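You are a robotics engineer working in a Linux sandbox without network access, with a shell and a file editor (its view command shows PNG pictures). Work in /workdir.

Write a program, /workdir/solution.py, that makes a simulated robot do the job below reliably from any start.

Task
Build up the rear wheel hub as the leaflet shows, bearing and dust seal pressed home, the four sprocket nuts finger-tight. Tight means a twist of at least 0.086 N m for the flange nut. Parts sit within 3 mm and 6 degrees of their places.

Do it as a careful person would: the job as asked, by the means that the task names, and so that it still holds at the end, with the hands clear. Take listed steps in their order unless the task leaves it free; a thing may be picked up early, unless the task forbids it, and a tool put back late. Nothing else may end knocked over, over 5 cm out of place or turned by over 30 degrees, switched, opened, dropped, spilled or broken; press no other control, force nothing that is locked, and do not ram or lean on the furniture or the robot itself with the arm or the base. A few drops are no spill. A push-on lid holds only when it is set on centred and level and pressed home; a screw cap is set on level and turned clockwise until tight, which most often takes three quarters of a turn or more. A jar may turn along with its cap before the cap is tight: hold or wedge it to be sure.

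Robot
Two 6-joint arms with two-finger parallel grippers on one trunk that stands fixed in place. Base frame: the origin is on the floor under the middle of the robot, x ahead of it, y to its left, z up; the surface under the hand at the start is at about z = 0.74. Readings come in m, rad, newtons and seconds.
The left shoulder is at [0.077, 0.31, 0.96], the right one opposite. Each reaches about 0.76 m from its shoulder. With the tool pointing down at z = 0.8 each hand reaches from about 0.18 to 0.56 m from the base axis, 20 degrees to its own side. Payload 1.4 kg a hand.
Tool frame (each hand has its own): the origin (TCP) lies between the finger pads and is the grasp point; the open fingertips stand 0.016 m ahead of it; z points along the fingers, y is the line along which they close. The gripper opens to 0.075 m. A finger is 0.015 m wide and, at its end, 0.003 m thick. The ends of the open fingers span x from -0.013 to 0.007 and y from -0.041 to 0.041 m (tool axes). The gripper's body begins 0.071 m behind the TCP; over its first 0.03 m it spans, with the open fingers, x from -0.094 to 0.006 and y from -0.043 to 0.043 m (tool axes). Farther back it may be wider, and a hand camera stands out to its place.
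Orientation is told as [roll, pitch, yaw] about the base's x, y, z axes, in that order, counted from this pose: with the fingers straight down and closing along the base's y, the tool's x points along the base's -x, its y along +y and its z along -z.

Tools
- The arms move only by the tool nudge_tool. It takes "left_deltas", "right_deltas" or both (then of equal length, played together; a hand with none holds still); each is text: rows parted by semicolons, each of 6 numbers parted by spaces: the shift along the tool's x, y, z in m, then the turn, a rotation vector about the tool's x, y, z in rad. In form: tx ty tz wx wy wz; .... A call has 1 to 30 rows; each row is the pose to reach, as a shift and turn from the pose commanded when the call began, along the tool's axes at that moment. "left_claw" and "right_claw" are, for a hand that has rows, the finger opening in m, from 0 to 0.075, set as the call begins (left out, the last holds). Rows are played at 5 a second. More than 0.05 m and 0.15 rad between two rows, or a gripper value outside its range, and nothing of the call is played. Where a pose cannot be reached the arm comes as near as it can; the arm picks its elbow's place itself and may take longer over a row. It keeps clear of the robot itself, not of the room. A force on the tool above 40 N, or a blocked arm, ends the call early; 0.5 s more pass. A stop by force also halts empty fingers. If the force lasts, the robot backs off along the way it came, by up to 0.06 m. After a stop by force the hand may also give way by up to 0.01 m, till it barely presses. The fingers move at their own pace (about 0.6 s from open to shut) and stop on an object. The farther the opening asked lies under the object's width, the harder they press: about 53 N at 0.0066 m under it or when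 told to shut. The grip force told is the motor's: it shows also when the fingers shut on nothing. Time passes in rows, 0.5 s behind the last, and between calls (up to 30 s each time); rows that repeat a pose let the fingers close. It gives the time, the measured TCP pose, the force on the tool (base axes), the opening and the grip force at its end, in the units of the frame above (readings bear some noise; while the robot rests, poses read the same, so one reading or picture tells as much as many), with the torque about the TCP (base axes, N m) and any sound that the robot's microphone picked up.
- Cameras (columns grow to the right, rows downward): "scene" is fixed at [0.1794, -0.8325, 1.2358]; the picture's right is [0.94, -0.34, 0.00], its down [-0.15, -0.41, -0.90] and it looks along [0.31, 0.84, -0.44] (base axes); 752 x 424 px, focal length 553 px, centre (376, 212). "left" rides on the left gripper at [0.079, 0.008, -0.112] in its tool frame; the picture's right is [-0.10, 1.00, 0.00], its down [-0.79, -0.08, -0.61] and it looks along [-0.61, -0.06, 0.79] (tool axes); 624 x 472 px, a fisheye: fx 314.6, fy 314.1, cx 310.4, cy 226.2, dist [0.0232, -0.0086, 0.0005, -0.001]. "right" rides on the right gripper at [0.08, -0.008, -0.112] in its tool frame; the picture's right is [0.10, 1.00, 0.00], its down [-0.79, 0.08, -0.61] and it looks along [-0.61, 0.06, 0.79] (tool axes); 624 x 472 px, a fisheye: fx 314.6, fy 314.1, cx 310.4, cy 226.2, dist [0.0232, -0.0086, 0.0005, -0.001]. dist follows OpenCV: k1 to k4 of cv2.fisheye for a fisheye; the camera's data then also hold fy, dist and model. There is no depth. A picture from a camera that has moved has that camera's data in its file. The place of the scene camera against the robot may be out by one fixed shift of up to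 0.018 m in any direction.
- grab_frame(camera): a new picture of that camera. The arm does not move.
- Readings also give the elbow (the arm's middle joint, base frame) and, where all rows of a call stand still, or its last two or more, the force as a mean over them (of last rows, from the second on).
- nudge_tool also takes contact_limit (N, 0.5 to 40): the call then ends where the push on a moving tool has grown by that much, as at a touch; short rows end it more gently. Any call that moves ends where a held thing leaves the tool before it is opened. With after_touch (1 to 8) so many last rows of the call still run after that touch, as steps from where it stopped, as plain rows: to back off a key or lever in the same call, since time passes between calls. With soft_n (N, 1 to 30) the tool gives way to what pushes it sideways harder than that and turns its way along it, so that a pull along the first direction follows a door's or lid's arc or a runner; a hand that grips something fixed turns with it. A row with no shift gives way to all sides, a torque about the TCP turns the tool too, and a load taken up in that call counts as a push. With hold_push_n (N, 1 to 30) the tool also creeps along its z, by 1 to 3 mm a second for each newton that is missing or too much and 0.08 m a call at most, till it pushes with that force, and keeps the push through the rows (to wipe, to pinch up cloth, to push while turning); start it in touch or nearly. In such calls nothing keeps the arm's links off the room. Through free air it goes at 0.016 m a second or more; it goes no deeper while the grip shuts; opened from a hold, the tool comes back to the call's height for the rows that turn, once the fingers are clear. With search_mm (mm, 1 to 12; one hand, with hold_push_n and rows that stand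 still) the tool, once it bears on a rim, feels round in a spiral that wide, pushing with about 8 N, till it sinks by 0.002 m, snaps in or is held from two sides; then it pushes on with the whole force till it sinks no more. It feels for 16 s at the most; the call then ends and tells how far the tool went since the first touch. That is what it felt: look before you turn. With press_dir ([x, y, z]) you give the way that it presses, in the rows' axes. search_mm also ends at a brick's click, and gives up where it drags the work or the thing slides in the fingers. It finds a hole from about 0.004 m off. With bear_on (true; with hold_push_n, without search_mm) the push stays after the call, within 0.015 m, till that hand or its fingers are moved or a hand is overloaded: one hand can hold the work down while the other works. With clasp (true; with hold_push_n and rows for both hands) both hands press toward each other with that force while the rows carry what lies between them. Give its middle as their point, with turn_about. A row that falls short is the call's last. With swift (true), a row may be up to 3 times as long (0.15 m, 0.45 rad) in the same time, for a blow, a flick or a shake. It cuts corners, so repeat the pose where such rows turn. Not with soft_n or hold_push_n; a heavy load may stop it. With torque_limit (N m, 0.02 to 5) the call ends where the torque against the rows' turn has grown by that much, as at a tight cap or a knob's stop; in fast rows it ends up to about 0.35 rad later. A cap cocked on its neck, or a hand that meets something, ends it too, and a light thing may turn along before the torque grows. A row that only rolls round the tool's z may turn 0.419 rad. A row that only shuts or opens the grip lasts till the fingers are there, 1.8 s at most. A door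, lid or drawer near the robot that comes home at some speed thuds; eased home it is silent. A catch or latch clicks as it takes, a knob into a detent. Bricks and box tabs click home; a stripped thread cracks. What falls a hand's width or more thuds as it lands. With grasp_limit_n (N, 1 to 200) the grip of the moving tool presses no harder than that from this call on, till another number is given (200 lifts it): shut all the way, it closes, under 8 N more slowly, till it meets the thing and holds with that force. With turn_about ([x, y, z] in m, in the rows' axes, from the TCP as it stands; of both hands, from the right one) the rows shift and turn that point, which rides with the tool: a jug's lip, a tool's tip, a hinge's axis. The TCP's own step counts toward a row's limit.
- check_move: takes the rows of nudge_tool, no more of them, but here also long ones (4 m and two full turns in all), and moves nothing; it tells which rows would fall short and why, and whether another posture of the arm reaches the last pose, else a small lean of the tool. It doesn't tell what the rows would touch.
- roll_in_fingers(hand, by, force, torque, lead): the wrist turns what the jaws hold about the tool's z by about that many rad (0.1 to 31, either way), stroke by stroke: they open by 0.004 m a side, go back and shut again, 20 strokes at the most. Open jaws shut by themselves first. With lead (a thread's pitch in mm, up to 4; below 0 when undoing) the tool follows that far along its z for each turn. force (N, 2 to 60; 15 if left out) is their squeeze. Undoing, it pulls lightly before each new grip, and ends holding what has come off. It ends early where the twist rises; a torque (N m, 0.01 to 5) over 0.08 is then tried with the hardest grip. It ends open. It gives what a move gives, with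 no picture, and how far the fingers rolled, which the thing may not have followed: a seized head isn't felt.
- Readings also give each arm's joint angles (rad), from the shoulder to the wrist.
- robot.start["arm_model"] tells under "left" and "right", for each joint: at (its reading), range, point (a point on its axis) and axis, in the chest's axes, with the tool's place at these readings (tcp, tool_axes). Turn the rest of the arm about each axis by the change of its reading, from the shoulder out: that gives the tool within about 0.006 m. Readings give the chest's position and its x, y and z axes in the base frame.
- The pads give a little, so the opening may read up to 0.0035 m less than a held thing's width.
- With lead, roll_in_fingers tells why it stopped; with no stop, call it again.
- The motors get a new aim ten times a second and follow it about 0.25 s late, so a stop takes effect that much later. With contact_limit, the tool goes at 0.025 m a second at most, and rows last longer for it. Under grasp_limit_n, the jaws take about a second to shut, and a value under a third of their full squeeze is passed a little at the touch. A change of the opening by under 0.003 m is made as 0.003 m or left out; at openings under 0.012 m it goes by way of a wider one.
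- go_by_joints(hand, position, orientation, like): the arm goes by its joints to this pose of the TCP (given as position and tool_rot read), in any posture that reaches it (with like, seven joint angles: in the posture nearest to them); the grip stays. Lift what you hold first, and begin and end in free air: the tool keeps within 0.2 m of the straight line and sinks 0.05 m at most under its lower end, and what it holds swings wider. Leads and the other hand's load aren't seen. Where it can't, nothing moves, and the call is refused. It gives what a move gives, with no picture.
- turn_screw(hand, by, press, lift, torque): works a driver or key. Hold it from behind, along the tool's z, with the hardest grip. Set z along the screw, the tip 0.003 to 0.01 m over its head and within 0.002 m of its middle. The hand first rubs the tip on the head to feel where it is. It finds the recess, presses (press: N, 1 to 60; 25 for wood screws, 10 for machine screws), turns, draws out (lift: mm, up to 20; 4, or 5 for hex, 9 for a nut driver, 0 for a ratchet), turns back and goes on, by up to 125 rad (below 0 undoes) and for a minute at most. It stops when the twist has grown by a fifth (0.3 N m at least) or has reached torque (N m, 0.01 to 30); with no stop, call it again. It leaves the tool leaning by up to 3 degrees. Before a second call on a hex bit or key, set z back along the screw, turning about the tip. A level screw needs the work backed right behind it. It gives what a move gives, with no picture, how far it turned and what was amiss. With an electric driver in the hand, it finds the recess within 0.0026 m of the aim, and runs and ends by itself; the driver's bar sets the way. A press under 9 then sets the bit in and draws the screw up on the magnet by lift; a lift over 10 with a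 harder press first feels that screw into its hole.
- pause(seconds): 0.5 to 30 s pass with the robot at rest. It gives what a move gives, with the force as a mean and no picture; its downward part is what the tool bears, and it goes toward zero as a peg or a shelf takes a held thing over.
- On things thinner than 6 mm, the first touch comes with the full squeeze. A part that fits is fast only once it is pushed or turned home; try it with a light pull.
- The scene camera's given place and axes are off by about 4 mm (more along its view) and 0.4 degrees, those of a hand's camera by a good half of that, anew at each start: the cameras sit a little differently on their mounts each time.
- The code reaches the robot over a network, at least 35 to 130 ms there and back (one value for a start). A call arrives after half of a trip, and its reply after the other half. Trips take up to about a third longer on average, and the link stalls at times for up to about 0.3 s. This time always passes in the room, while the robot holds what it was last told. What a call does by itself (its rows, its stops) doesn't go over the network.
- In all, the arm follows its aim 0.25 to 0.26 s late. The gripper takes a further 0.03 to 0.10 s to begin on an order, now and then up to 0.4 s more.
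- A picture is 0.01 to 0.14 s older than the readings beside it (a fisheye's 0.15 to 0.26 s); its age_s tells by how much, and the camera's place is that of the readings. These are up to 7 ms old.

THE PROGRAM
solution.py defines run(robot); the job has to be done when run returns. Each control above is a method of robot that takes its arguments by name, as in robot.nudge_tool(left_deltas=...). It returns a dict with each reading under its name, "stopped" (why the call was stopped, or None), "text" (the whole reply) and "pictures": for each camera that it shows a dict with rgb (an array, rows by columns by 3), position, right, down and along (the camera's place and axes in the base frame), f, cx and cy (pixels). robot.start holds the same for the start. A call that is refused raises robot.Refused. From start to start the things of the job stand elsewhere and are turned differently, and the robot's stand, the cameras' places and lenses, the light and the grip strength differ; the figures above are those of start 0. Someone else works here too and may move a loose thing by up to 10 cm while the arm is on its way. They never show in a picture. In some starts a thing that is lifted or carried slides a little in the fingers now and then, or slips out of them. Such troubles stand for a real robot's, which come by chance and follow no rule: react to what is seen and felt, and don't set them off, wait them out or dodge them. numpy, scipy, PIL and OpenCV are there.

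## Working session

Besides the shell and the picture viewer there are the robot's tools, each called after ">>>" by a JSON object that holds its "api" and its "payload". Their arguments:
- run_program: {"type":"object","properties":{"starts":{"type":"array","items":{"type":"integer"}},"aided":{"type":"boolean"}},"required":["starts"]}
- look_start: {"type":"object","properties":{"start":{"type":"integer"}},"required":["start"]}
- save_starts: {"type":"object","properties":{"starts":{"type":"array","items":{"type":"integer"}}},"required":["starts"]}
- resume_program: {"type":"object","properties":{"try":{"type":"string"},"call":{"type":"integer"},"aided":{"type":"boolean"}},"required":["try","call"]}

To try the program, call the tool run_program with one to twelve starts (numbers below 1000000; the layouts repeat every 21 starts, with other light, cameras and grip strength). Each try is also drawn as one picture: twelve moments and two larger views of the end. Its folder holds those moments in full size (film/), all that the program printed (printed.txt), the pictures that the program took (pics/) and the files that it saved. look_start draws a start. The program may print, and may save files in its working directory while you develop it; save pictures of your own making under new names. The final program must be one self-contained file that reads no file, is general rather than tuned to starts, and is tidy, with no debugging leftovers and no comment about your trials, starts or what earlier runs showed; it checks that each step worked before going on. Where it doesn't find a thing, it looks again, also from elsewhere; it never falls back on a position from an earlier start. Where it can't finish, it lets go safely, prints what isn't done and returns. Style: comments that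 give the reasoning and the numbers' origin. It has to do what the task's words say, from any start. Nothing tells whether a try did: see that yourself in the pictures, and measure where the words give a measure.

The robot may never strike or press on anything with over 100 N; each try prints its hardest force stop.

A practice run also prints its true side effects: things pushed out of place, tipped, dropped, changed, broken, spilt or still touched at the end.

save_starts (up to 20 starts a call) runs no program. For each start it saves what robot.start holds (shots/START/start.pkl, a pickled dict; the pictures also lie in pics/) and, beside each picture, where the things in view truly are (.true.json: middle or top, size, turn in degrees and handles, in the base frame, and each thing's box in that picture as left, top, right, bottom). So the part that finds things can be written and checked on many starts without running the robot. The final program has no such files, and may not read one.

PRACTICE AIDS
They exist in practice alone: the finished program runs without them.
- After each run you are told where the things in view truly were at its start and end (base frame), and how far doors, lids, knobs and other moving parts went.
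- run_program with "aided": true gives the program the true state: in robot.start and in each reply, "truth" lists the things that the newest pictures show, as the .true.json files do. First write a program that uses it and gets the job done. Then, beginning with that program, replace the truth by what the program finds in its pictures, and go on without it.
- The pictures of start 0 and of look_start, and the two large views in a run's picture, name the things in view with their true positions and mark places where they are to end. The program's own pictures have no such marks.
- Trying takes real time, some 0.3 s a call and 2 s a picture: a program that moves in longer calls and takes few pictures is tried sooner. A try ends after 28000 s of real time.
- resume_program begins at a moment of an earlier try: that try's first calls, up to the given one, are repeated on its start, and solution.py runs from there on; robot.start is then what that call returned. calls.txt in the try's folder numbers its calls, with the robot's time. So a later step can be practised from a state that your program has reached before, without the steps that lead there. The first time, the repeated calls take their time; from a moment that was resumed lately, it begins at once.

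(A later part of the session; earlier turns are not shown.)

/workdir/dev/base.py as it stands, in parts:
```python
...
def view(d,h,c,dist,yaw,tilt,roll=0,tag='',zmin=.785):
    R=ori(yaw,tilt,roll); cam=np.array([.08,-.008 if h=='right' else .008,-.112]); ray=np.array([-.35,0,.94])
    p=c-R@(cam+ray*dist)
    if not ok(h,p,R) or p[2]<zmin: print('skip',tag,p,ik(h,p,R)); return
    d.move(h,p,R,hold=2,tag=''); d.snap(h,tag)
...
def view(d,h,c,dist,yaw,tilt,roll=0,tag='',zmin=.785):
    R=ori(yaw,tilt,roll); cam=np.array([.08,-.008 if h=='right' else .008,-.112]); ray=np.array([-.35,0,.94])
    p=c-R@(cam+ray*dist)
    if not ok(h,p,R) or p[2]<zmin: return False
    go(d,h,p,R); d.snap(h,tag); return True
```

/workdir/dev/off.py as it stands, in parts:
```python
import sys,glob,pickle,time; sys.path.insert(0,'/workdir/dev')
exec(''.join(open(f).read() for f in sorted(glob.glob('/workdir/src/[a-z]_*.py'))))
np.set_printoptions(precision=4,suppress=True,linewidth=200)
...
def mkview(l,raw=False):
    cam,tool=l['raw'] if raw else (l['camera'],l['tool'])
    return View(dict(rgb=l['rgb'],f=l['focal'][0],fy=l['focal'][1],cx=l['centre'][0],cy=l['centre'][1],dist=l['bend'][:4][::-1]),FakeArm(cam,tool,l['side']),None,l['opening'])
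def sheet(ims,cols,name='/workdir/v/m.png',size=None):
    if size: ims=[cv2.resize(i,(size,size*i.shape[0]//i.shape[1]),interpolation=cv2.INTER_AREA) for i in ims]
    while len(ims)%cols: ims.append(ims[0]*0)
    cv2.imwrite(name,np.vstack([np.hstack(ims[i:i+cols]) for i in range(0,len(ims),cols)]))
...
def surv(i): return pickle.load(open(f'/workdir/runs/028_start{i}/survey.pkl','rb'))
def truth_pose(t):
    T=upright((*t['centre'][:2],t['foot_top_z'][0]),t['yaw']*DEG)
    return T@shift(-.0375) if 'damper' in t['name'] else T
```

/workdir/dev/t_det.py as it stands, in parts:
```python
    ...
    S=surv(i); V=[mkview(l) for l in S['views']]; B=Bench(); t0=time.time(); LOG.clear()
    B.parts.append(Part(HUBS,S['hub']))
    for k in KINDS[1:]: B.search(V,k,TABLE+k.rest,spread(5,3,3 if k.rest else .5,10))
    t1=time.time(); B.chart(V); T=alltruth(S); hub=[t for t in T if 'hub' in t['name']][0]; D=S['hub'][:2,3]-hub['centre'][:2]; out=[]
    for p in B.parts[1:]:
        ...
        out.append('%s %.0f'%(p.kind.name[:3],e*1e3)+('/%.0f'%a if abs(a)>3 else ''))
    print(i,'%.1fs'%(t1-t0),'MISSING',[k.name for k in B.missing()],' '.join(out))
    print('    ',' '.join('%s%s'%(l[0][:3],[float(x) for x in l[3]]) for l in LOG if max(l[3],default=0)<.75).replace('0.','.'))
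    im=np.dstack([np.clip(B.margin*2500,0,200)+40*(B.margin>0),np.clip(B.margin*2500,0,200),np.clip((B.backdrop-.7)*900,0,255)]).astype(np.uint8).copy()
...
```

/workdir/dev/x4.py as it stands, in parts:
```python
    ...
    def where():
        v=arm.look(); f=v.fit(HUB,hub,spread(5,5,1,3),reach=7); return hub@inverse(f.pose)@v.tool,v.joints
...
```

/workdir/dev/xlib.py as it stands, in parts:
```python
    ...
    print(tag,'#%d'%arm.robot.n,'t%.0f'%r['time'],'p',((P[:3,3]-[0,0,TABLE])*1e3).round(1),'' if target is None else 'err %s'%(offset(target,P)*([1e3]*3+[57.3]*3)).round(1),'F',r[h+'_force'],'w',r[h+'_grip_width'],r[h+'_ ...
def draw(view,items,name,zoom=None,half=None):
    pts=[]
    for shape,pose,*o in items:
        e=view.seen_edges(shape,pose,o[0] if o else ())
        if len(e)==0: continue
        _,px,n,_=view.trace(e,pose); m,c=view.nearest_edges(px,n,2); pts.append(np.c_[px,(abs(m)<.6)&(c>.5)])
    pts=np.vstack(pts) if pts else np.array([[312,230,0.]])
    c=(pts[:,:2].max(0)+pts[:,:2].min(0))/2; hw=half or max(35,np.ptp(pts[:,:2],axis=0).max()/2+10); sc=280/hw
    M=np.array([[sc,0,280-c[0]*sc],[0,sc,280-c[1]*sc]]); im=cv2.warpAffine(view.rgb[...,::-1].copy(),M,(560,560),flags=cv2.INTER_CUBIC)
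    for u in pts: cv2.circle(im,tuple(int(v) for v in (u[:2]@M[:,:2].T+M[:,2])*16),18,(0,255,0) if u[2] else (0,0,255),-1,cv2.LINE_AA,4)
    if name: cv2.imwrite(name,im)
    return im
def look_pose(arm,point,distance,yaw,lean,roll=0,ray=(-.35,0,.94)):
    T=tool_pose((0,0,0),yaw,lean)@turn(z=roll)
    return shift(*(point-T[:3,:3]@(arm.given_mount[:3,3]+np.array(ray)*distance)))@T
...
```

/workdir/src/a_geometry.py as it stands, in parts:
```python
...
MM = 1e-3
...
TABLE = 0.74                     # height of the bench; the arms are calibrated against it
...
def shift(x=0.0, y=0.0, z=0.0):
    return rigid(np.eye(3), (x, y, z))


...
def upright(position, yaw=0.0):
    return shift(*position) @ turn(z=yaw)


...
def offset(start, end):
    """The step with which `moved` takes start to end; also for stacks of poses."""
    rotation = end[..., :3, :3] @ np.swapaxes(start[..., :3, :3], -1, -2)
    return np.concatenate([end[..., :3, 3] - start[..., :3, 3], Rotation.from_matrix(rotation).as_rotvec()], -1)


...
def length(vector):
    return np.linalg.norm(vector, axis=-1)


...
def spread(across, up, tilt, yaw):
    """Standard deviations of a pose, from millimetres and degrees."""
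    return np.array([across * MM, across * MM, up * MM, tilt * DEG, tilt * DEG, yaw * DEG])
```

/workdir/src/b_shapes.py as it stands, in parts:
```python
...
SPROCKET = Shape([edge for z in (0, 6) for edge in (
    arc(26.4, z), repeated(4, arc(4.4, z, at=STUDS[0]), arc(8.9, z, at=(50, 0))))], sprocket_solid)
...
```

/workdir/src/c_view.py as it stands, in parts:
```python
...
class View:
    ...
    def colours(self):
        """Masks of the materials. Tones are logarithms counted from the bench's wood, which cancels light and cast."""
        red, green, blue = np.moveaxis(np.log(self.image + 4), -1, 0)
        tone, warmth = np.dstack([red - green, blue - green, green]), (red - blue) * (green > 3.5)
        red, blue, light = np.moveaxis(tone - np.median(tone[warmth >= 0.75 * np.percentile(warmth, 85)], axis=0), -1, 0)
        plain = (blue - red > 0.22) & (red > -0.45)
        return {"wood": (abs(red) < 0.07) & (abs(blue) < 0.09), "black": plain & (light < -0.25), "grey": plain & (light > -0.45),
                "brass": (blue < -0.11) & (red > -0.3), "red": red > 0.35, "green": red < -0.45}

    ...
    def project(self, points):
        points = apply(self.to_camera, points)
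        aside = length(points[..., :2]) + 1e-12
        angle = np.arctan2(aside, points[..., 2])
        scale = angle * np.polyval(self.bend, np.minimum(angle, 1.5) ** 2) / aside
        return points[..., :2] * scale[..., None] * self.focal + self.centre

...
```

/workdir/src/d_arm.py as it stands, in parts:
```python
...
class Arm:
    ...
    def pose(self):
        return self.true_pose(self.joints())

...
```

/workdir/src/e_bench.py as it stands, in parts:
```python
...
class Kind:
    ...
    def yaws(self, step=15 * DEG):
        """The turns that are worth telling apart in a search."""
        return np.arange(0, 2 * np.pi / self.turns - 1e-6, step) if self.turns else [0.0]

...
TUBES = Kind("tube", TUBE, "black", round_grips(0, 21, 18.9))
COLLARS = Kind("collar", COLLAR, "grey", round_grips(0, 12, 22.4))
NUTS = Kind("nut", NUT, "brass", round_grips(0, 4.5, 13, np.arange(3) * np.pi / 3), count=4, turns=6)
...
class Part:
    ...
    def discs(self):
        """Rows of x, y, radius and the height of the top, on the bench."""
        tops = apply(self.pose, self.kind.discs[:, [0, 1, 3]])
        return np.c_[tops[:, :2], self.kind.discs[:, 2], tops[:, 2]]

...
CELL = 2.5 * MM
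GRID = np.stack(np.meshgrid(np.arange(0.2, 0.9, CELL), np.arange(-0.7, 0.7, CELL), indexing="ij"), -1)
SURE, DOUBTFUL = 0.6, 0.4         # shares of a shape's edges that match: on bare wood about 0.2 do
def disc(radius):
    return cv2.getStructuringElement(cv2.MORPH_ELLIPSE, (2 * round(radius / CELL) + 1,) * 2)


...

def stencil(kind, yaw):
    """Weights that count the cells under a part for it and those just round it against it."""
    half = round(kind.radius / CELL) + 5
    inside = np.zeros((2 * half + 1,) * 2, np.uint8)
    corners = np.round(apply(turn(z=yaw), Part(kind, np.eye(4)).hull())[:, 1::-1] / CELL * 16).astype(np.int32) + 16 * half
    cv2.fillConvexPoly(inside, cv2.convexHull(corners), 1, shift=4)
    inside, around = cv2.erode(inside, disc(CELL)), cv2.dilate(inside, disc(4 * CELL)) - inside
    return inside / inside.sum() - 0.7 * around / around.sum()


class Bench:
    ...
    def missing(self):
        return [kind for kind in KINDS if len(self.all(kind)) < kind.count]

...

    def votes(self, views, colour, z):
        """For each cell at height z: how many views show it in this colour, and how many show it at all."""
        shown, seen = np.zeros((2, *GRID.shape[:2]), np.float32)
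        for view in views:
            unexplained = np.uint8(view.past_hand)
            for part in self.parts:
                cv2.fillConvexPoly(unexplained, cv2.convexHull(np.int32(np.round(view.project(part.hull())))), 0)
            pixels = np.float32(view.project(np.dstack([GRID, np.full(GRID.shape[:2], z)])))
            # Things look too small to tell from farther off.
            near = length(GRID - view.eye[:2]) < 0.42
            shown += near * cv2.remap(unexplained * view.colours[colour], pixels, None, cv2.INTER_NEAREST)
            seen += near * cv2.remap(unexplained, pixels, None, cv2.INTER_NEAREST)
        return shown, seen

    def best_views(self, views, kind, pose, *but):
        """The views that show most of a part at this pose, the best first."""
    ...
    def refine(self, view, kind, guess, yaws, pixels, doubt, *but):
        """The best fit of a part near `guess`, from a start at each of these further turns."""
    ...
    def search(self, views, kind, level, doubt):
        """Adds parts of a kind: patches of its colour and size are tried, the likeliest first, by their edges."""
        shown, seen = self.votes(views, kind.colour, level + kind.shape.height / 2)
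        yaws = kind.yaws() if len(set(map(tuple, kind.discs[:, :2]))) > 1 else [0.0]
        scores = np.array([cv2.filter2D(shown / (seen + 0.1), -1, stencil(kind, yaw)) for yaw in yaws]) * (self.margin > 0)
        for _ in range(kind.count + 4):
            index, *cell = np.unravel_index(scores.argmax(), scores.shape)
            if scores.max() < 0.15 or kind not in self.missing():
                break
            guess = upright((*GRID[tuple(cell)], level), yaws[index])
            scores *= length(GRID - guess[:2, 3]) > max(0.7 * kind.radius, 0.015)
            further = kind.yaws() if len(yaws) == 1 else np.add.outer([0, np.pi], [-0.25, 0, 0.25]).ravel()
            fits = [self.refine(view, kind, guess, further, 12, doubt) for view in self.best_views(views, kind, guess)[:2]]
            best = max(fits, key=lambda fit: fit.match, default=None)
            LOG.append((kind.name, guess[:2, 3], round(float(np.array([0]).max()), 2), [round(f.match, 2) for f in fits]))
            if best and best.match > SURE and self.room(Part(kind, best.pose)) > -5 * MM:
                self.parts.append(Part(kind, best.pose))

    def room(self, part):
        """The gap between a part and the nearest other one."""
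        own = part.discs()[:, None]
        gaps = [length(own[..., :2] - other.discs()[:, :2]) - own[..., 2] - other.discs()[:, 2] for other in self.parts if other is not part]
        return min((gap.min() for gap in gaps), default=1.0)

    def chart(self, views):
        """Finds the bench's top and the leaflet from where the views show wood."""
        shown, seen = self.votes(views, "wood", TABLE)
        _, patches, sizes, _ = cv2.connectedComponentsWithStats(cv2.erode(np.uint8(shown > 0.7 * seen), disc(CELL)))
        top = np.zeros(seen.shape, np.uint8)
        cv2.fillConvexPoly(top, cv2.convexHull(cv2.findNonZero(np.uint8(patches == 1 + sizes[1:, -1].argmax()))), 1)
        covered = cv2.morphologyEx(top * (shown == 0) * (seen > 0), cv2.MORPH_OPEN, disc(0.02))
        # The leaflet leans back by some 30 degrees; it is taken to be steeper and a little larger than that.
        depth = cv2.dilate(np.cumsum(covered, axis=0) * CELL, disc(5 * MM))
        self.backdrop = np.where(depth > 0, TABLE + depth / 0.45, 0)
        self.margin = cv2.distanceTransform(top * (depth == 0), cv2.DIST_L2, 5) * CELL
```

View /workdir/v/m.png

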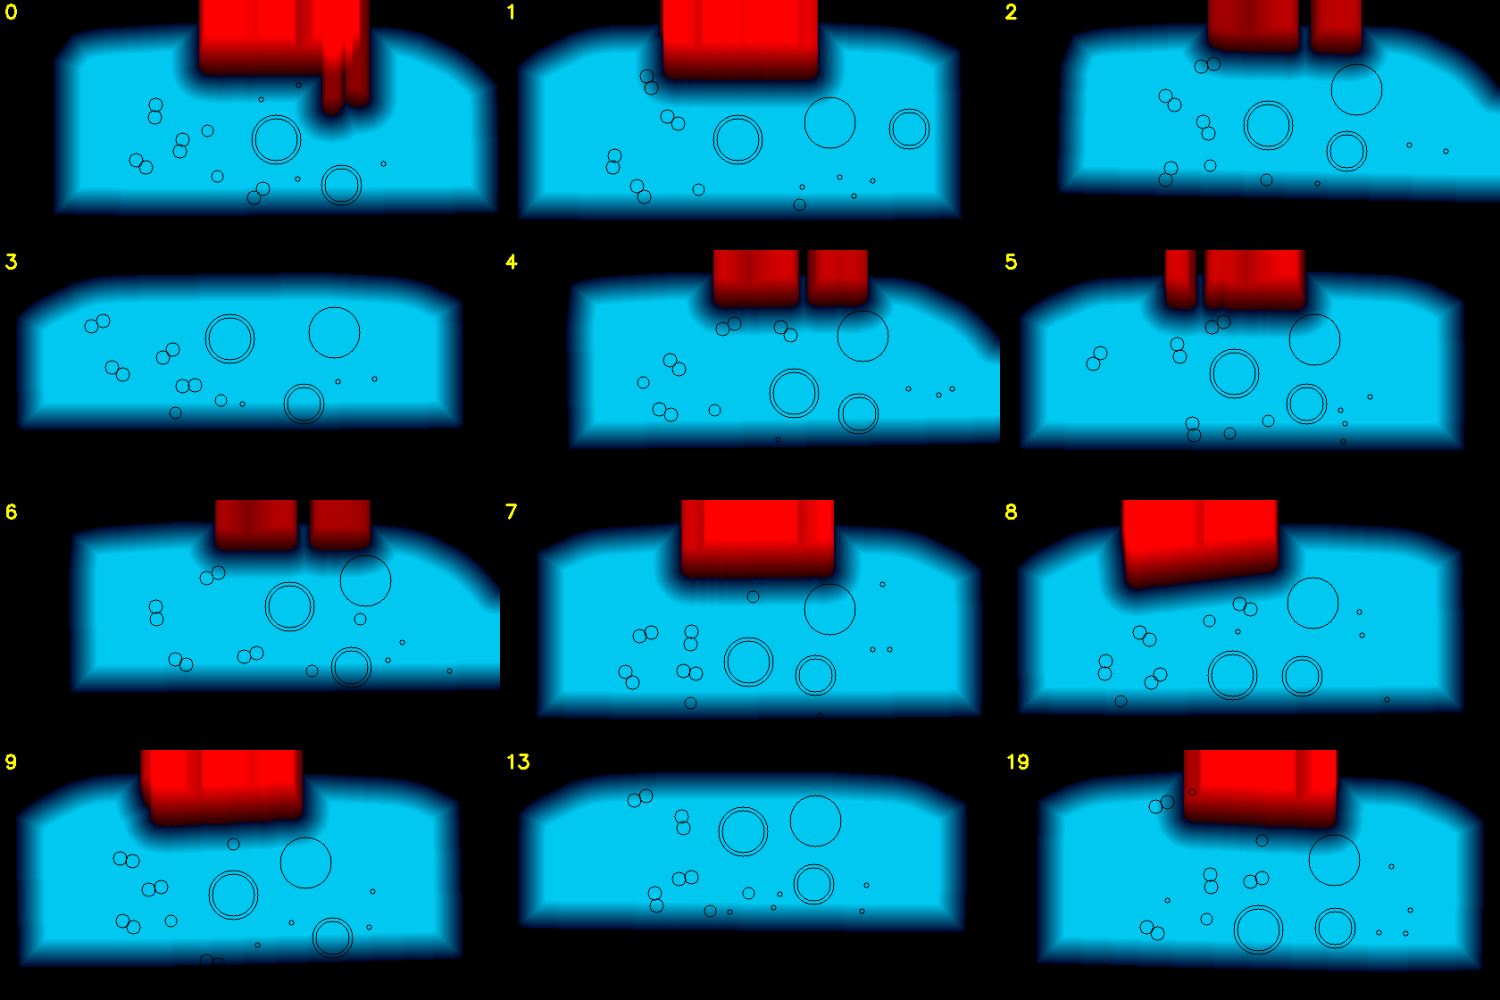

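```bash
cd /workdir; cat > dev/ed.py <<'E'
def sub(f,a,b):
    import glob
    f=glob.glob('/workdir/src/'+f+'_*.py')[0] if len(f)==1 else f
    s=open(f).read(); assert s.count(a)==1,(f,a[:70],s.count(a)); open(f,'w').write(s.replace(a,b))
def between(f,a,b,new):
    import glob
    f=glob.glob('/workdir/src/'+f+'_*.py')[0] if len(f)==1 else f
    s=open(f).read(); assert s.count(a)==1,(f,a[:70],s.count(a)); i=s.index(a); j=s.index(b,i+1) if b else len(s); open(f,'w').write(s[:i]+new+s[j:])
E
cd dev; python - <<'E'
from ed import *
sub('e','np.arange(0.2, 0.9, CELL)','np.arange(0.2, 0.96, CELL)')
sub('e','def votes(self, views, colour, z):','def votes(self, views, colour, z, farthest):')
sub('e','''            # Things look too small to tell from farther off.
            near = length(GRID - view.eye[:2]) < 0.42
''','''            near = length(GRID - view.eye[:2]) < farthest
''')
sub('e','level + kind.shape.height / 2)','level + kind.shape.height / 2, 0.42)')
between('e','    def chart(self, views):',None,'''    def chart(self, views):
        """Finds the bench's top from where the views show wood, and on it the leaflet from where they show paper."""
        wood, seen = self.votes(views, "wood", TABLE, 0.6)
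        paper, _ = self.votes(views, "grey", TABLE, 0.6)
        top = largest_patch(cv2.erode(np.uint8(wood > 0.6 * seen), disc(CELL)))
        paper = cv2.morphologyEx(top * (paper > 0.5 * seen) * (wood < 0.15 * seen), cv2.MORPH_CLOSE, disc(0.005))
        # The leaflet leans back by some 30 degrees; it is taken to be steeper and a little larger than that.
        depth = cv2.dilate(np.cumsum(largest_patch(cv2.morphologyEx(paper, cv2.MORPH_OPEN, disc(0.015))), axis=0) * CELL, disc(5 * MM))
        self.backdrop = np.where(depth > 0, TABLE + depth / 0.45, 0)
        self.margin = cv2.distanceTransform(top * (depth == 0), cv2.DIST_L2, 5) * CELL
''')
sub('e','def stencil(kind, yaw):','''def largest_patch(mask):
    """The convex hull of a mask's largest patch."""
    count, patches, sizes, _ = cv2.connectedComponentsWithStats(mask)
    hull = np.zeros_like(mask)
    if count > 1:
        cv2.fillConvexPoly(hull, cv2.convexHull(cv2.findNonZero(np.uint8(patches == 1 + sizes[1:, -1].argmax()))), 1)
    return hull


def stencil(kind, yaw):''')
sub('e','''            guess = upright((*GRID[tuple(cell)], level), yaws[index])
''','''            guess, score = upright((*GRID[tuple(cell)], level), yaws[index]), scores.max()
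''')
sub('e','round(float(np.array([0]).max()), 2)','round(float(score), 2)')
sub('/workdir/dev/t_det.py',"S['hub']))\n","S['hub'])); B.chart(V)\n")
sub('/workdir/dev/t_det.py',"t1=time.time(); B.chart(V);","t1=time.time();")
sub('/workdir/dev/t_det.py',"'%s%s'%(l[0][:3],[float(x) for x in l[3]]) for l in LOG if max(l[3],default=0)<.75","'%s %.2f%s'%(l[0][:3],l[2],[float(x) for x in l[3]]) for l in LOG if max(l[3],default=0)<.72 or l[2]<.35")
sub('/workdir/dev/t_det.py',"    print(i,'%.1fs'%(t1-t0),'MISSING',[k.name for k in B.missing()],' '.join(out))","    print(i,'%.1fs'%(t1-t0),'MISSING',[k.name for k in B.missing()],' '.join(o for o in out if '/' in o or int(o.split()[1])>9 or o[:3] in('tub','col')))")
E
python t_det.py
```

```text
0 6.9s MISSING ['sprocket', 'tube', 'collar'] nut 2/-10
     spr .79[.48, .57] spr .26[.19, .36] spr .24[.28, .3] spr .23[.24, .27] spr .23[.25, .28] tub .71[.26, .27] tub .71[.33, .38] tub .70[.27, .35] tub .69[.29, .36] tub .68[.36, .33] col .72[.25, .26] col .61[.33, .35] col .58[.28, .28] col .56[.3, .34] col .52[.35, .34] nut .80[.7, .65]
1 5.1s MISSING ['collar'] car 2/-7 tub 2 nut 4/-5
     tub .78[.27, .41] tub .71[.31, .32] tub .71[.35, .31] tub .71[.34, .33] col .61[.4, .36] col .56[.33, .3] col .53[.28, .55] col .52[.27, .42] col .51[.47, .35]
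2 5.2s MISSING ['tube', 'collar', 'nut'] dam 10 nut 10 nut 13
     tub .74[.19, .32] tub .72[.2, .41] tub .71[.24, .41] tub .69[.3, .23] tub .68[.26, .27] col .61[.41, .45] col .53[.47, .43] col .49[.4, .41] col .49[.41, .31] col .49[.46, .44] nut .64[.46, .5] nut .49[.38, .44] nut .46[.44, .52] nut .40[.4, .43] nut .38[.43, .52]
3 5.2s MISSING ['tube', 'collar', 'nut'] nut 3/4
     tub .73[.23, .33] tub .70[.26, .3] tub .69[.27, .29] tub .69[.25, .31] tub .67[.3, .3] col .66[.26, .25] col .63[.42, .39] col .63[.35, .41] col .62[.46, .44] col .61[.45, .49] nut .61[.47, .42] nut .57[.5, .49] nut .51[.37, .53] nut .51[.34, .43] nut .46[.37, .43]
4 4.8s MISSING ['tube'] car 1/3 col 4 nut 3/8 nut 8/3
     bea .47[.66, .67] tub .71[.26, .29] tub .71[.28, .22] tub .71[.22, .26] tub .68[.34, .3] tub .68[.25, .31] col .60[.35, .33]
5 5.0s MISSING ['tube', 'collar'] 
     tub .72[.25, .53] tub .69[.24, .41] tub .69[.24, .39] tub .69[.23, .25] tub .68[.23, .25] col .64[.39, .32] col .62[.38, .33] col .62[.45, .35] col .55[.44, .2] col .53[.44, .38]
6 5.4s MISSING ['tube', 'nut'] col 3
     tub .71[.16, .2] tub .66[.35, .23] tub .66[.28, .22] tub .66[.18, .22] tub .65[.31, .32] col .62[.37, .33] col .56[.32, .38] col .52[.39, .34] col .51[.6, .69] nut .81[.41, .51] nut .50[.49, .5] nut .49[.41, .53] nut .41[.54, .51] nut .33[.44, .47]
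7 5.0s MISSING ['tube', 'collar'] nut 2/6 nut 3/21
     tub .78[.29, .35] tub .69[.24, .23] tub .68[.22, .34] tub .68[.27, .42] tub .68[.23, .22] col .64[.35, .33] col .63[.14, .31] col .62[.23] col .61[.37, .38] col .50[.32, .35]
8 5.0s MISSING ['tube', 'collar'] nut 2/-3 nut 4/5
     tub .75[.28, .32] tub .70[.29, .31] tub .70[.27, .5] tub .69[.29, .3] tub .68[.23, .23] col .63[.3, .35] col .60[.35, .36] col .58[.27, .32] col .51[.25, .32] col .50[.33, .35] nut .76[.71, .49]
9 4.9s MISSING ['tube', 'collar'] nut 1/5 nut 8/5 nut 9/4
     bea .33[.74, .64] tub .78[.32, .5] tub .72[.3, .45] tub .71[.35, .37] tub .71[.32, .3] tub .70[.35, .4] col .65[.41, .43] col .62[.35, .4] col .56[.42, .35] col .54[.42, .38] col .51[.26, .38]
13 4.8s MISSING ['collar'] tub 3 nut 9/5
     col .71[.33, .26] col .64[.24, .34] col .64[.39, .38] col .61[.2, .32] col .59[.31, .33]
19 4.9s MISSING ['collar'] dam 17 tub 6 nut 10 nut 10 nut 9/-5
     tub .68[.27, .3] tub .68[.34, .27] col .69[.23, .29] col .63[.4, .36] col .62[.36, .39] col .57[.24, .19] col .53[.19, .36]
```

View /workdir/v/m.png

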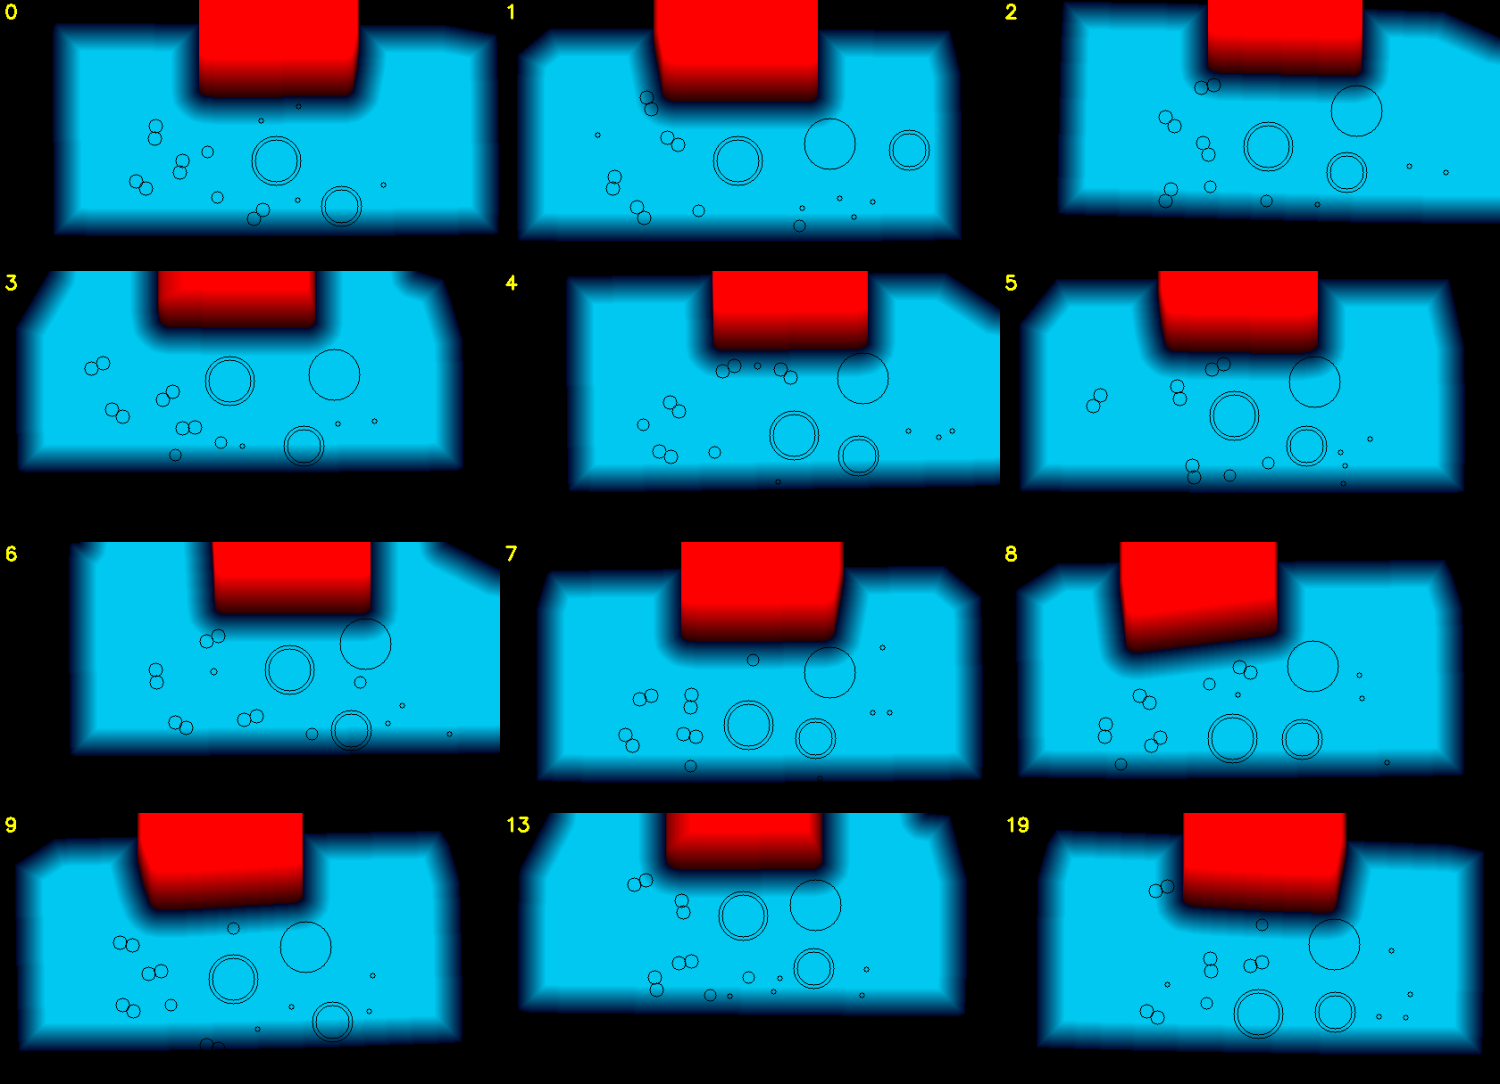

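```bash
cd /workdir/dev; python - <<'E'
from ed import *
sub('e','''            unexplained = np.uint8(view.past_hand)
            for part in self.parts:
                cv2.fillConvexPoly(unexplained, cv2.convexHull(np.int32(np.round(view.project(part.hull())))), 0)
''','''            unexplained = np.uint8(view.past_hand)
            for part in self.parts:
                cv2.fillConvexPoly(unexplained, cv2.convexHull(np.int32(np.round(view.project(part.hull())))), 0)
            unexplained = cv2.erode(unexplained, np.ones((7, 7)))
''')
sub('e','''        scores = np.array([cv2.filter2D(shown / (seen + 0.1), -1, stencil(kind, yaw)) for yaw in yaws]) * (self.margin > 0)
''','''        scores = np.array([cv2.filter2D(shown / (seen + 0.3), -1, stencil(kind, yaw)) for yaw in yaws])
        scores *= (self.margin > 0) & (self.gaps(GRID) > 0.5 * kind.discs[0, 2])
''')
between('e','    def room(self, part):','    def chart(','''    def discs(self, *but):
        return np.vstack([np.zeros((0, 4))] + [part.discs() for part in self.parts if part not in but])

    def gaps(self, places, *but):
        """How far these places lie from the nearest part."""
        return functools.reduce(np.minimum, (length(places[..., :2] - (x, y)) - radius for x, y, radius, _ in self.discs(*but)), 1.0)

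''')
sub('e','self.room(Part(kind, best.pose)) > -5 * MM','self.gaps(best.pose[:2, 3]) > 0.5 * kind.discs[0, 2]')
between('e','        # The leaflet leans back','        self.backdrop = np.where','''        paper = largest_patch(cv2.morphologyEx(paper, cv2.MORPH_OPEN, disc(0.015)))
        # Only its foot is seen where it is. From there it leans back by some 30 degrees; 24 are allowed for.
        foot = paper * (np.cumsum(paper.any(axis=1)) * CELL < 0.06)[:, None]
        depth = cv2.dilate(np.cumsum(np.cumsum(foot, axis=0) > 0, axis=0) * CELL, disc(5 * MM))
''')
sub('c','"brass": (blue < -0.11) & (red > -0.3)','"brass": (blue < -0.1) & (blue + red < -0.15) & (red > -0.3)')
E
python t_det.py
```

```text
0 6.6s MISSING ['sprocket', 'collar'] tub 1 nut 1/-6 nut 2/-10
     spr .76[.48, .57] spr .23[.28, .3] spr .22[.22, .23] spr .22[.25, .28] spr .21[.26, .24] tub .62[.36, .33] col .58[.25, .26] col .57[.33, .35] col .50[.28, .28] col .50[.21, .24] col .50[.23, .26] nut .75[.7, .65]
1 4.9s MISSING [] car 2/-7 tub 2 col 256 nut 4/-5
     tub .66[.27, .41] col .56[.4, .36]
2 5.3s MISSING ['tube', 'collar', 'nut'] dam 10 nut 10 nut 13
     tub .63[.19, .32] tub .62[.32, .48] tub .61[.2, .41] tub .60[.32, .42] tub .58[.25, .48] col .50[.41, .45] col .46[.46, .44] col .45[.4, .41] col .44[.39, .33] col .44[.28, .3]
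3 5.3s MISSING ['collar', 'nut'] tub 4 nut 3/4
     tub .66[.26, .32] tub .62[.23, .33] tub .59[.27, .29] tub .58[.25, .31] col .59[.37, .44] col .55[.26, .25] col .53[.32, .53] col .52[.42, .39] col .47[.4, .34]
4 5.2s MISSING ['tube'] car 1/3 col 4 nut 3/8 nut 8/3
     bea .44[.66, .67] tub .65[.22, .26] tub .65[.28, .22] tub .63[.33, .23] tub .62[.25, .31] tub .60[.24, .3] col .51[.35, .33]
5 5.4s MISSING ['tube', 'collar'] 
     tub .63[.27, .23] tub .61[.25, .53] tub .60[.41, .32] tub .58[.24, .41] tub .58[.24, .39] col .59[.39, .32] col .53[.38, .33] col .51[.21, .49] col .48[.45, .38] col .45[.39, .32]
6 5.3s MISSING ['nut'] tub 3 col 3
     tub .64[.22, .41] col .52[.37, .33] col .49[.32, .38] col .49[.6, .69] nut .69[.41, .51] nut .49[.41, .53]
7 5.3s MISSING ['collar'] tub 0 nut 2/6 nut 3/10
     tub .63[.24, .26] tub .63[.3, .38] tub .63[.28, .26] col .59[.33, .31] col .57[.37, .38] col .53[.23, .26] col .53[.14, .31] col .52[.23]
8 5.1s MISSING [] tub 2 col 5 nut 2/-3 nut 4/5
     tub .64[.28, .32] col .59[.3, .35] col .58[.35, .36] col .49[.27, .32] col .48[.26, .34] nut .66[.71, .49]
9 5.3s MISSING ['collar'] tub 5 nut 1/4 nut 8/5
     bea .34[.74, .64] tub .66[.32, .5] tub .64[.69, .63] col .60[.41, .43] col .58[.35, .4] col .50[.42, .38] col .49[.32, .3] col .48[.42, .35] nut .83[.57, .71]
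13 5.2s MISSING ['collar'] tub 3 nut 9/5
     col .62[.39, .36] col .59[.26, .5] col .58[.26, .35] col .55[.33, .38] col .54[.24, .34]
19 5.0s MISSING ['collar'] dam 17 tub 6 nut 10 nut 10 nut 9/-5
     col .58[.38, .36] col .58[.23, .29] col .57[.36, .39] col .54[.33, .27] col .53[.39, .38]
```

```bash
cd /workdir/dev; cat > t_det2.py <<'E'
from off import *
import off
off.LOG=LOG=[]
ims=[]
for i in (2,5,19):
    S=surv(i); V=[mkview(l) for l in S['views']]; B=Bench()
    B.parts.append(Part(HUBS,S['hub'])); B.chart(V)
    for k in KINDS[1:6]: B.search(V,k,TABLE+k.rest,spread(5,3,3 if k.rest else .5,10))
    for k in (TUBES,COLLARS):
        LOG.clear(); sh,se=B.votes(V,k.colour,TABLE+k.shape.height/2,.42); B.search(V,k,TABLE,spread(5,3,.5,10))
        im=np.dstack([sh/(se+.3)*255]*2+[np.maximum(sh/(se+.3)*255,80*(B.margin<=0))]).astype(np.uint8).copy()
        for l in LOG: cv2.circle(im,(int((l[1][1]+.7)/CELL),int((l[1][0]-.2)/CELL)),8,(0,255,0),1)
        ims.append(im[::-1,::-1])
sheet(ims,2,size=700)
E
python t_det2.py
```

```text
(no output)
```

View /workdir/v/m.png

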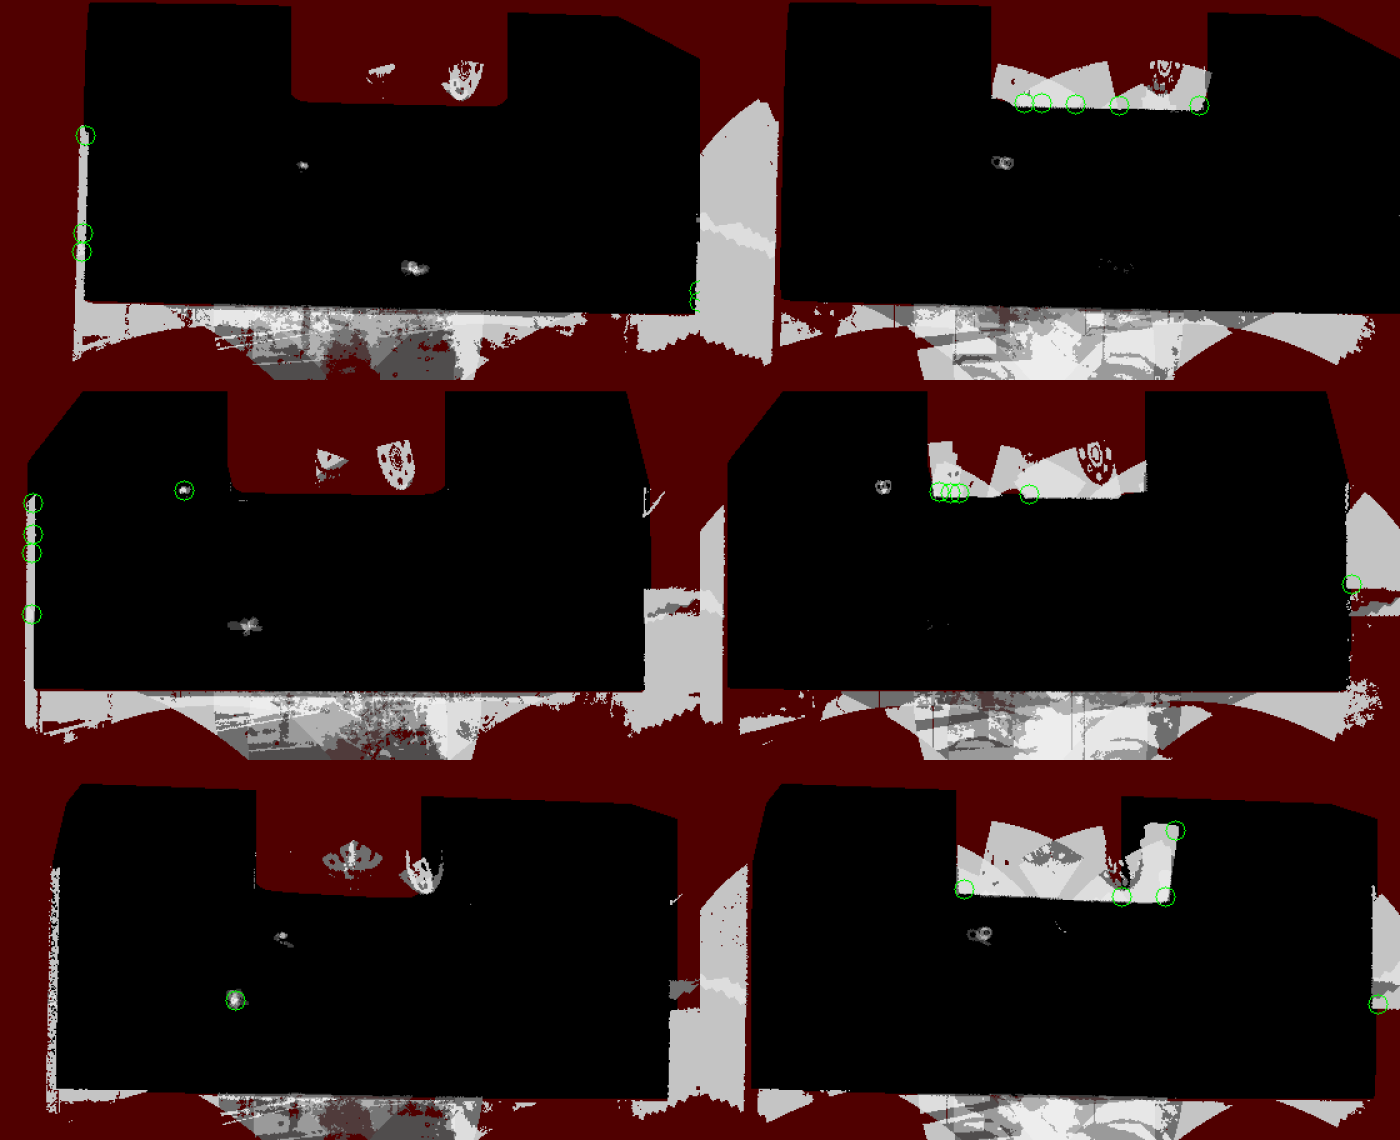

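```bash
cd /workdir/dev; python - <<'E'
from ed import *
sub('e','''        scores = np.array([cv2.filter2D(shown / (seen + 0.3), -1, stencil(kind, yaw)) for yaw in yaws])
''','''        share = np.where(self.margin > 0, shown / (seen + 0.3), 1)
        scores = np.array([cv2.filter2D(share, -1, stencil(kind, yaw)) for yaw in yaws])
''')
sub('e','''        paper = cv2.morphologyEx(top * (paper > 0.5 * seen) * (wood < 0.15 * seen), cv2.MORPH_CLOSE, disc(0.005))
        paper = largest_patch(cv2.morphologyEx(paper, cv2.MORPH_OPEN, disc(0.015)))
''','''        paper = top * (paper > 0.5 * seen) * (wood < 0.15 * seen)
        for operation, radius in ((cv2.MORPH_CLOSE, 0.005), (cv2.MORPH_OPEN, 0.015), (cv2.MORPH_CLOSE, 0.04)):
            paper = cv2.morphologyEx(paper, operation, disc(radius))
        paper = largest_patch(paper)
''')
sub('e','COLLAR, "grey"','COLLAR, "plain"')
sub('c','''(abs(blue) < 0.09), "black"''','''(abs(blue) < 0.09), "plain": plain,
                "black"''')
E
python t_det.py
```

```text
0 6.4s MISSING ['sprocket', 'collar'] tub 1 nut 1/-6 nut 2/-10
     spr .76[.48, .57] spr .22[.28, .39] spr .22[.22, .23] spr .22[.39, .38] spr .22[.4, .37] col .57[.34, .36] col .56[.31, .24] col .56[.26, .22] col .55[.32, .19] col .55[.3, .27] nut .75[.7, .65]
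1 4.8s MISSING [] car 2/-7 tub 2 col 3 nut 4/-5
     col .56[.68, .69]
2 5.5s MISSING ['nut'] dam 10 tub 4 col 1 nut 10 nut 13
     tub .63[.19, .32] tub .61[.2, .41] tub .57[.22, .34] col .55[.62, .7] nut .28[.35, .41] nut .24[.33, .42] nut .24[.34, .41] nut .24[.32, .2] nut .24[.26, .31]
3 5.2s MISSING [] tub 4 col 1 nut 3/4 nut 175/29
     nut .29[.42, .43] nut .28[.3, .32] nut .28[.44, .41] nut .20[.51, .7]
4 5.3s MISSING ['tube'] car 1/3 col 4 nut 3/8 nut 8/3
     bea .44[.66, .67] tub .47[.22, .26] tub .47[.35, .22] tub .47[.28, .22] tub .47[.24, .24] tub .46[.37, .43] col .54[.35, .33]
5 5.4s MISSING [] tub 1 col 5
     tub .60[.41, .32] col .68[.65, .66]
6 5.3s MISSING ['nut'] tub 3 col 3
     col .72[.6, .69] nut .69[.41, .51] nut .49[.41, .53] nut .23[.37, .33] nut .22[.42, .35] nut .17[.28, .31]
7 5.1s MISSING ['collar'] tub 0 nut 2/6 nut 3/10
     col .60[.33, .31] col .57[.37, .38] col .47[.23, .26] col .45[.35] col .45[.18, .26]
8 5.2s MISSING [] tub 2 col 5 nut 2/-3 nut 4/5
     nut .66[.71, .49]
9 5.1s MISSING [] tub 5 col 2 nut 1/4 nut 8/5
     bea .34[.74, .64] tub .64[.69, .63] col .58[.61, .59] nut .83[.57, .71]
13 5.0s MISSING [] tub 3 col 4 nut 9/5
     col .86[.69, .63]
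19 5.1s MISSING [] dam 17 tub 6 col 8 nut 10 nut 10 nut 9/-5
     col .57[.36, .39] col .56[.7, .71]
```

View /workdir/v/m.png

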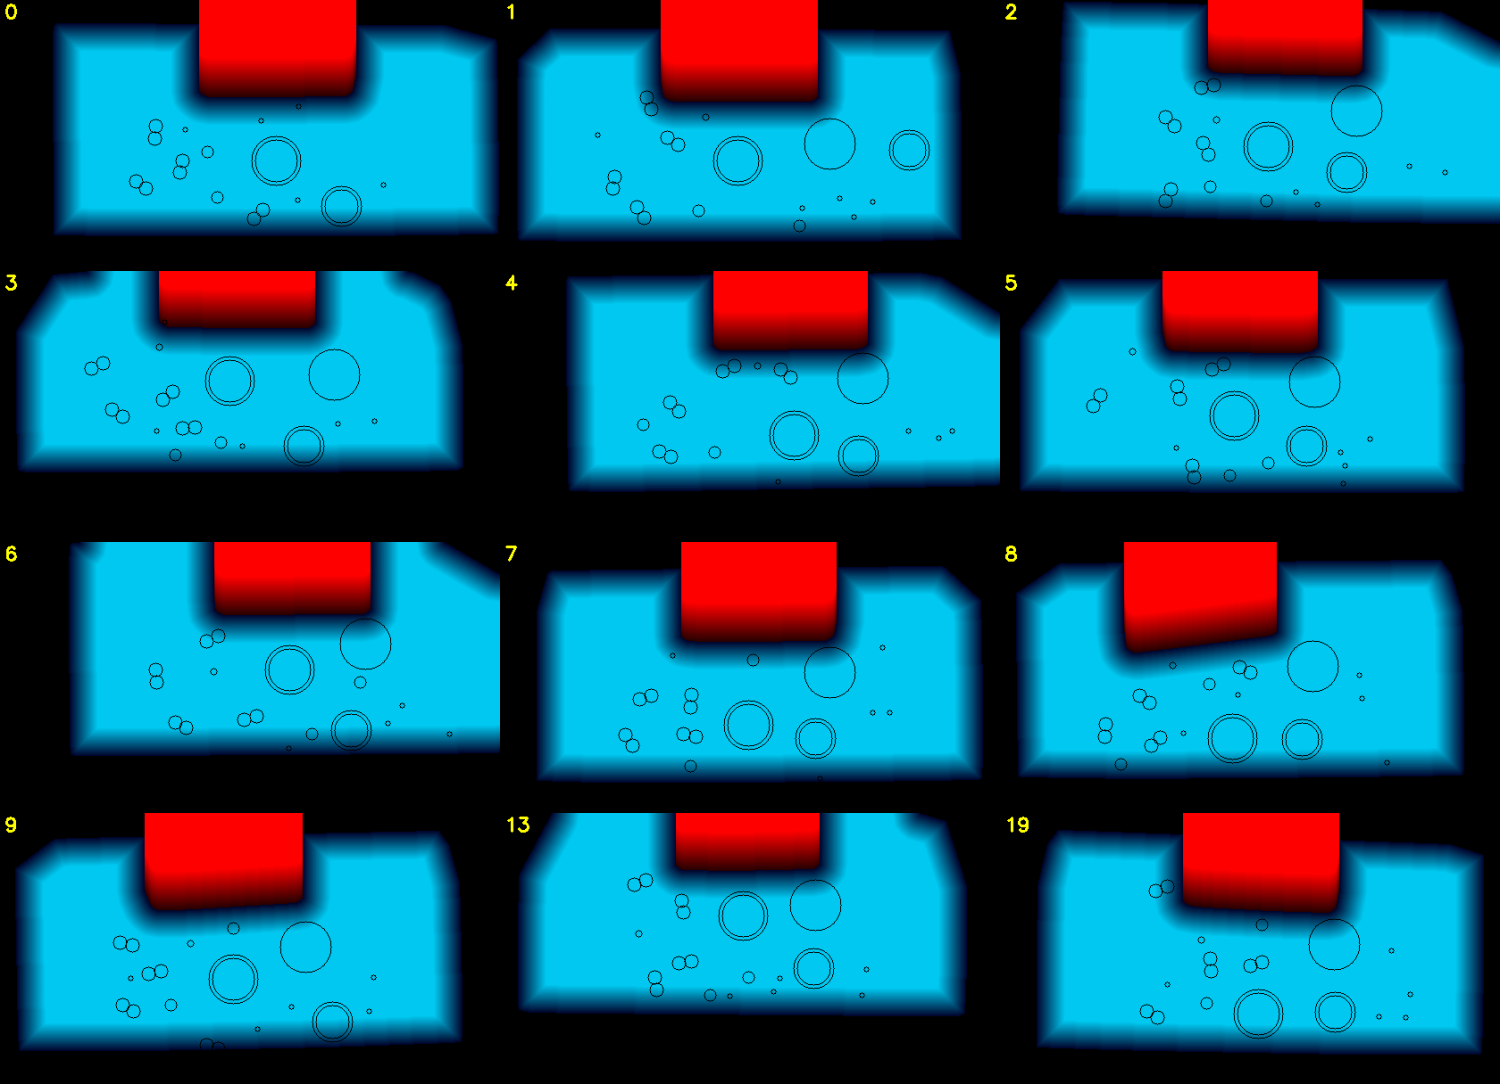

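```bash
cd /workdir/dev; cat >> off.py <<'E'
_x=open('/workdir/dev/xlib.py').read(); exec(_x[_x.index('def draw('):_x.index('def look_pose')])
E
cat > t3.py <<'E'
from off import *
import off
off.LOG=LOG=[]
ims=[]
for i in (0,3,8):
    S=surv(i); V=[mkview(l) for l in S['views']]; B=Bench(); t=[t for l in S['views'] for t in l['truth'] if 'chain' in t['name']][0]
    hub=[t for l in S['views'] for t in l['truth'] if 'hub' in t['name']][0]; g=shift(*(S['hub'][:2,3]-hub['centre'][:2]))@truth_pose(t)
    for v in B.best_views(V,SPROCKETS,g)[:2]:
        f=B.refine(v,SPROCKETS,g,[0],12,spread(5,3,3,10)); print(i,round(f.match,2),(offset(g,f.pose)*([1e3]*3+[57.3]*3)).round(1)); ims.append(draw(v,[(SPROCKET,f.pose)],None))
sheet(ims,3,size=480)
E
python t3.py
```

```text
0 0.83 [ 0.8  1.4 -0.7 -0.1  0.1 -0.2]
0 0.85 [ 1.3  0.3 -1.4 -0.2 -0.1 -0.4]
3 0.84 [ 3.5 -1.2  5.2  4.9 -0.2 -0. ]
3 0.83 [ 1.5 -0.6  5.   4.4 -0.1  0.1]
8 0.85 [ 2.9  2.2  0.8 -0.3 -0.1  0.6]
8 0.88 [ 3.6  2.3  1.5 -0.2 -0.2  0.8]
```

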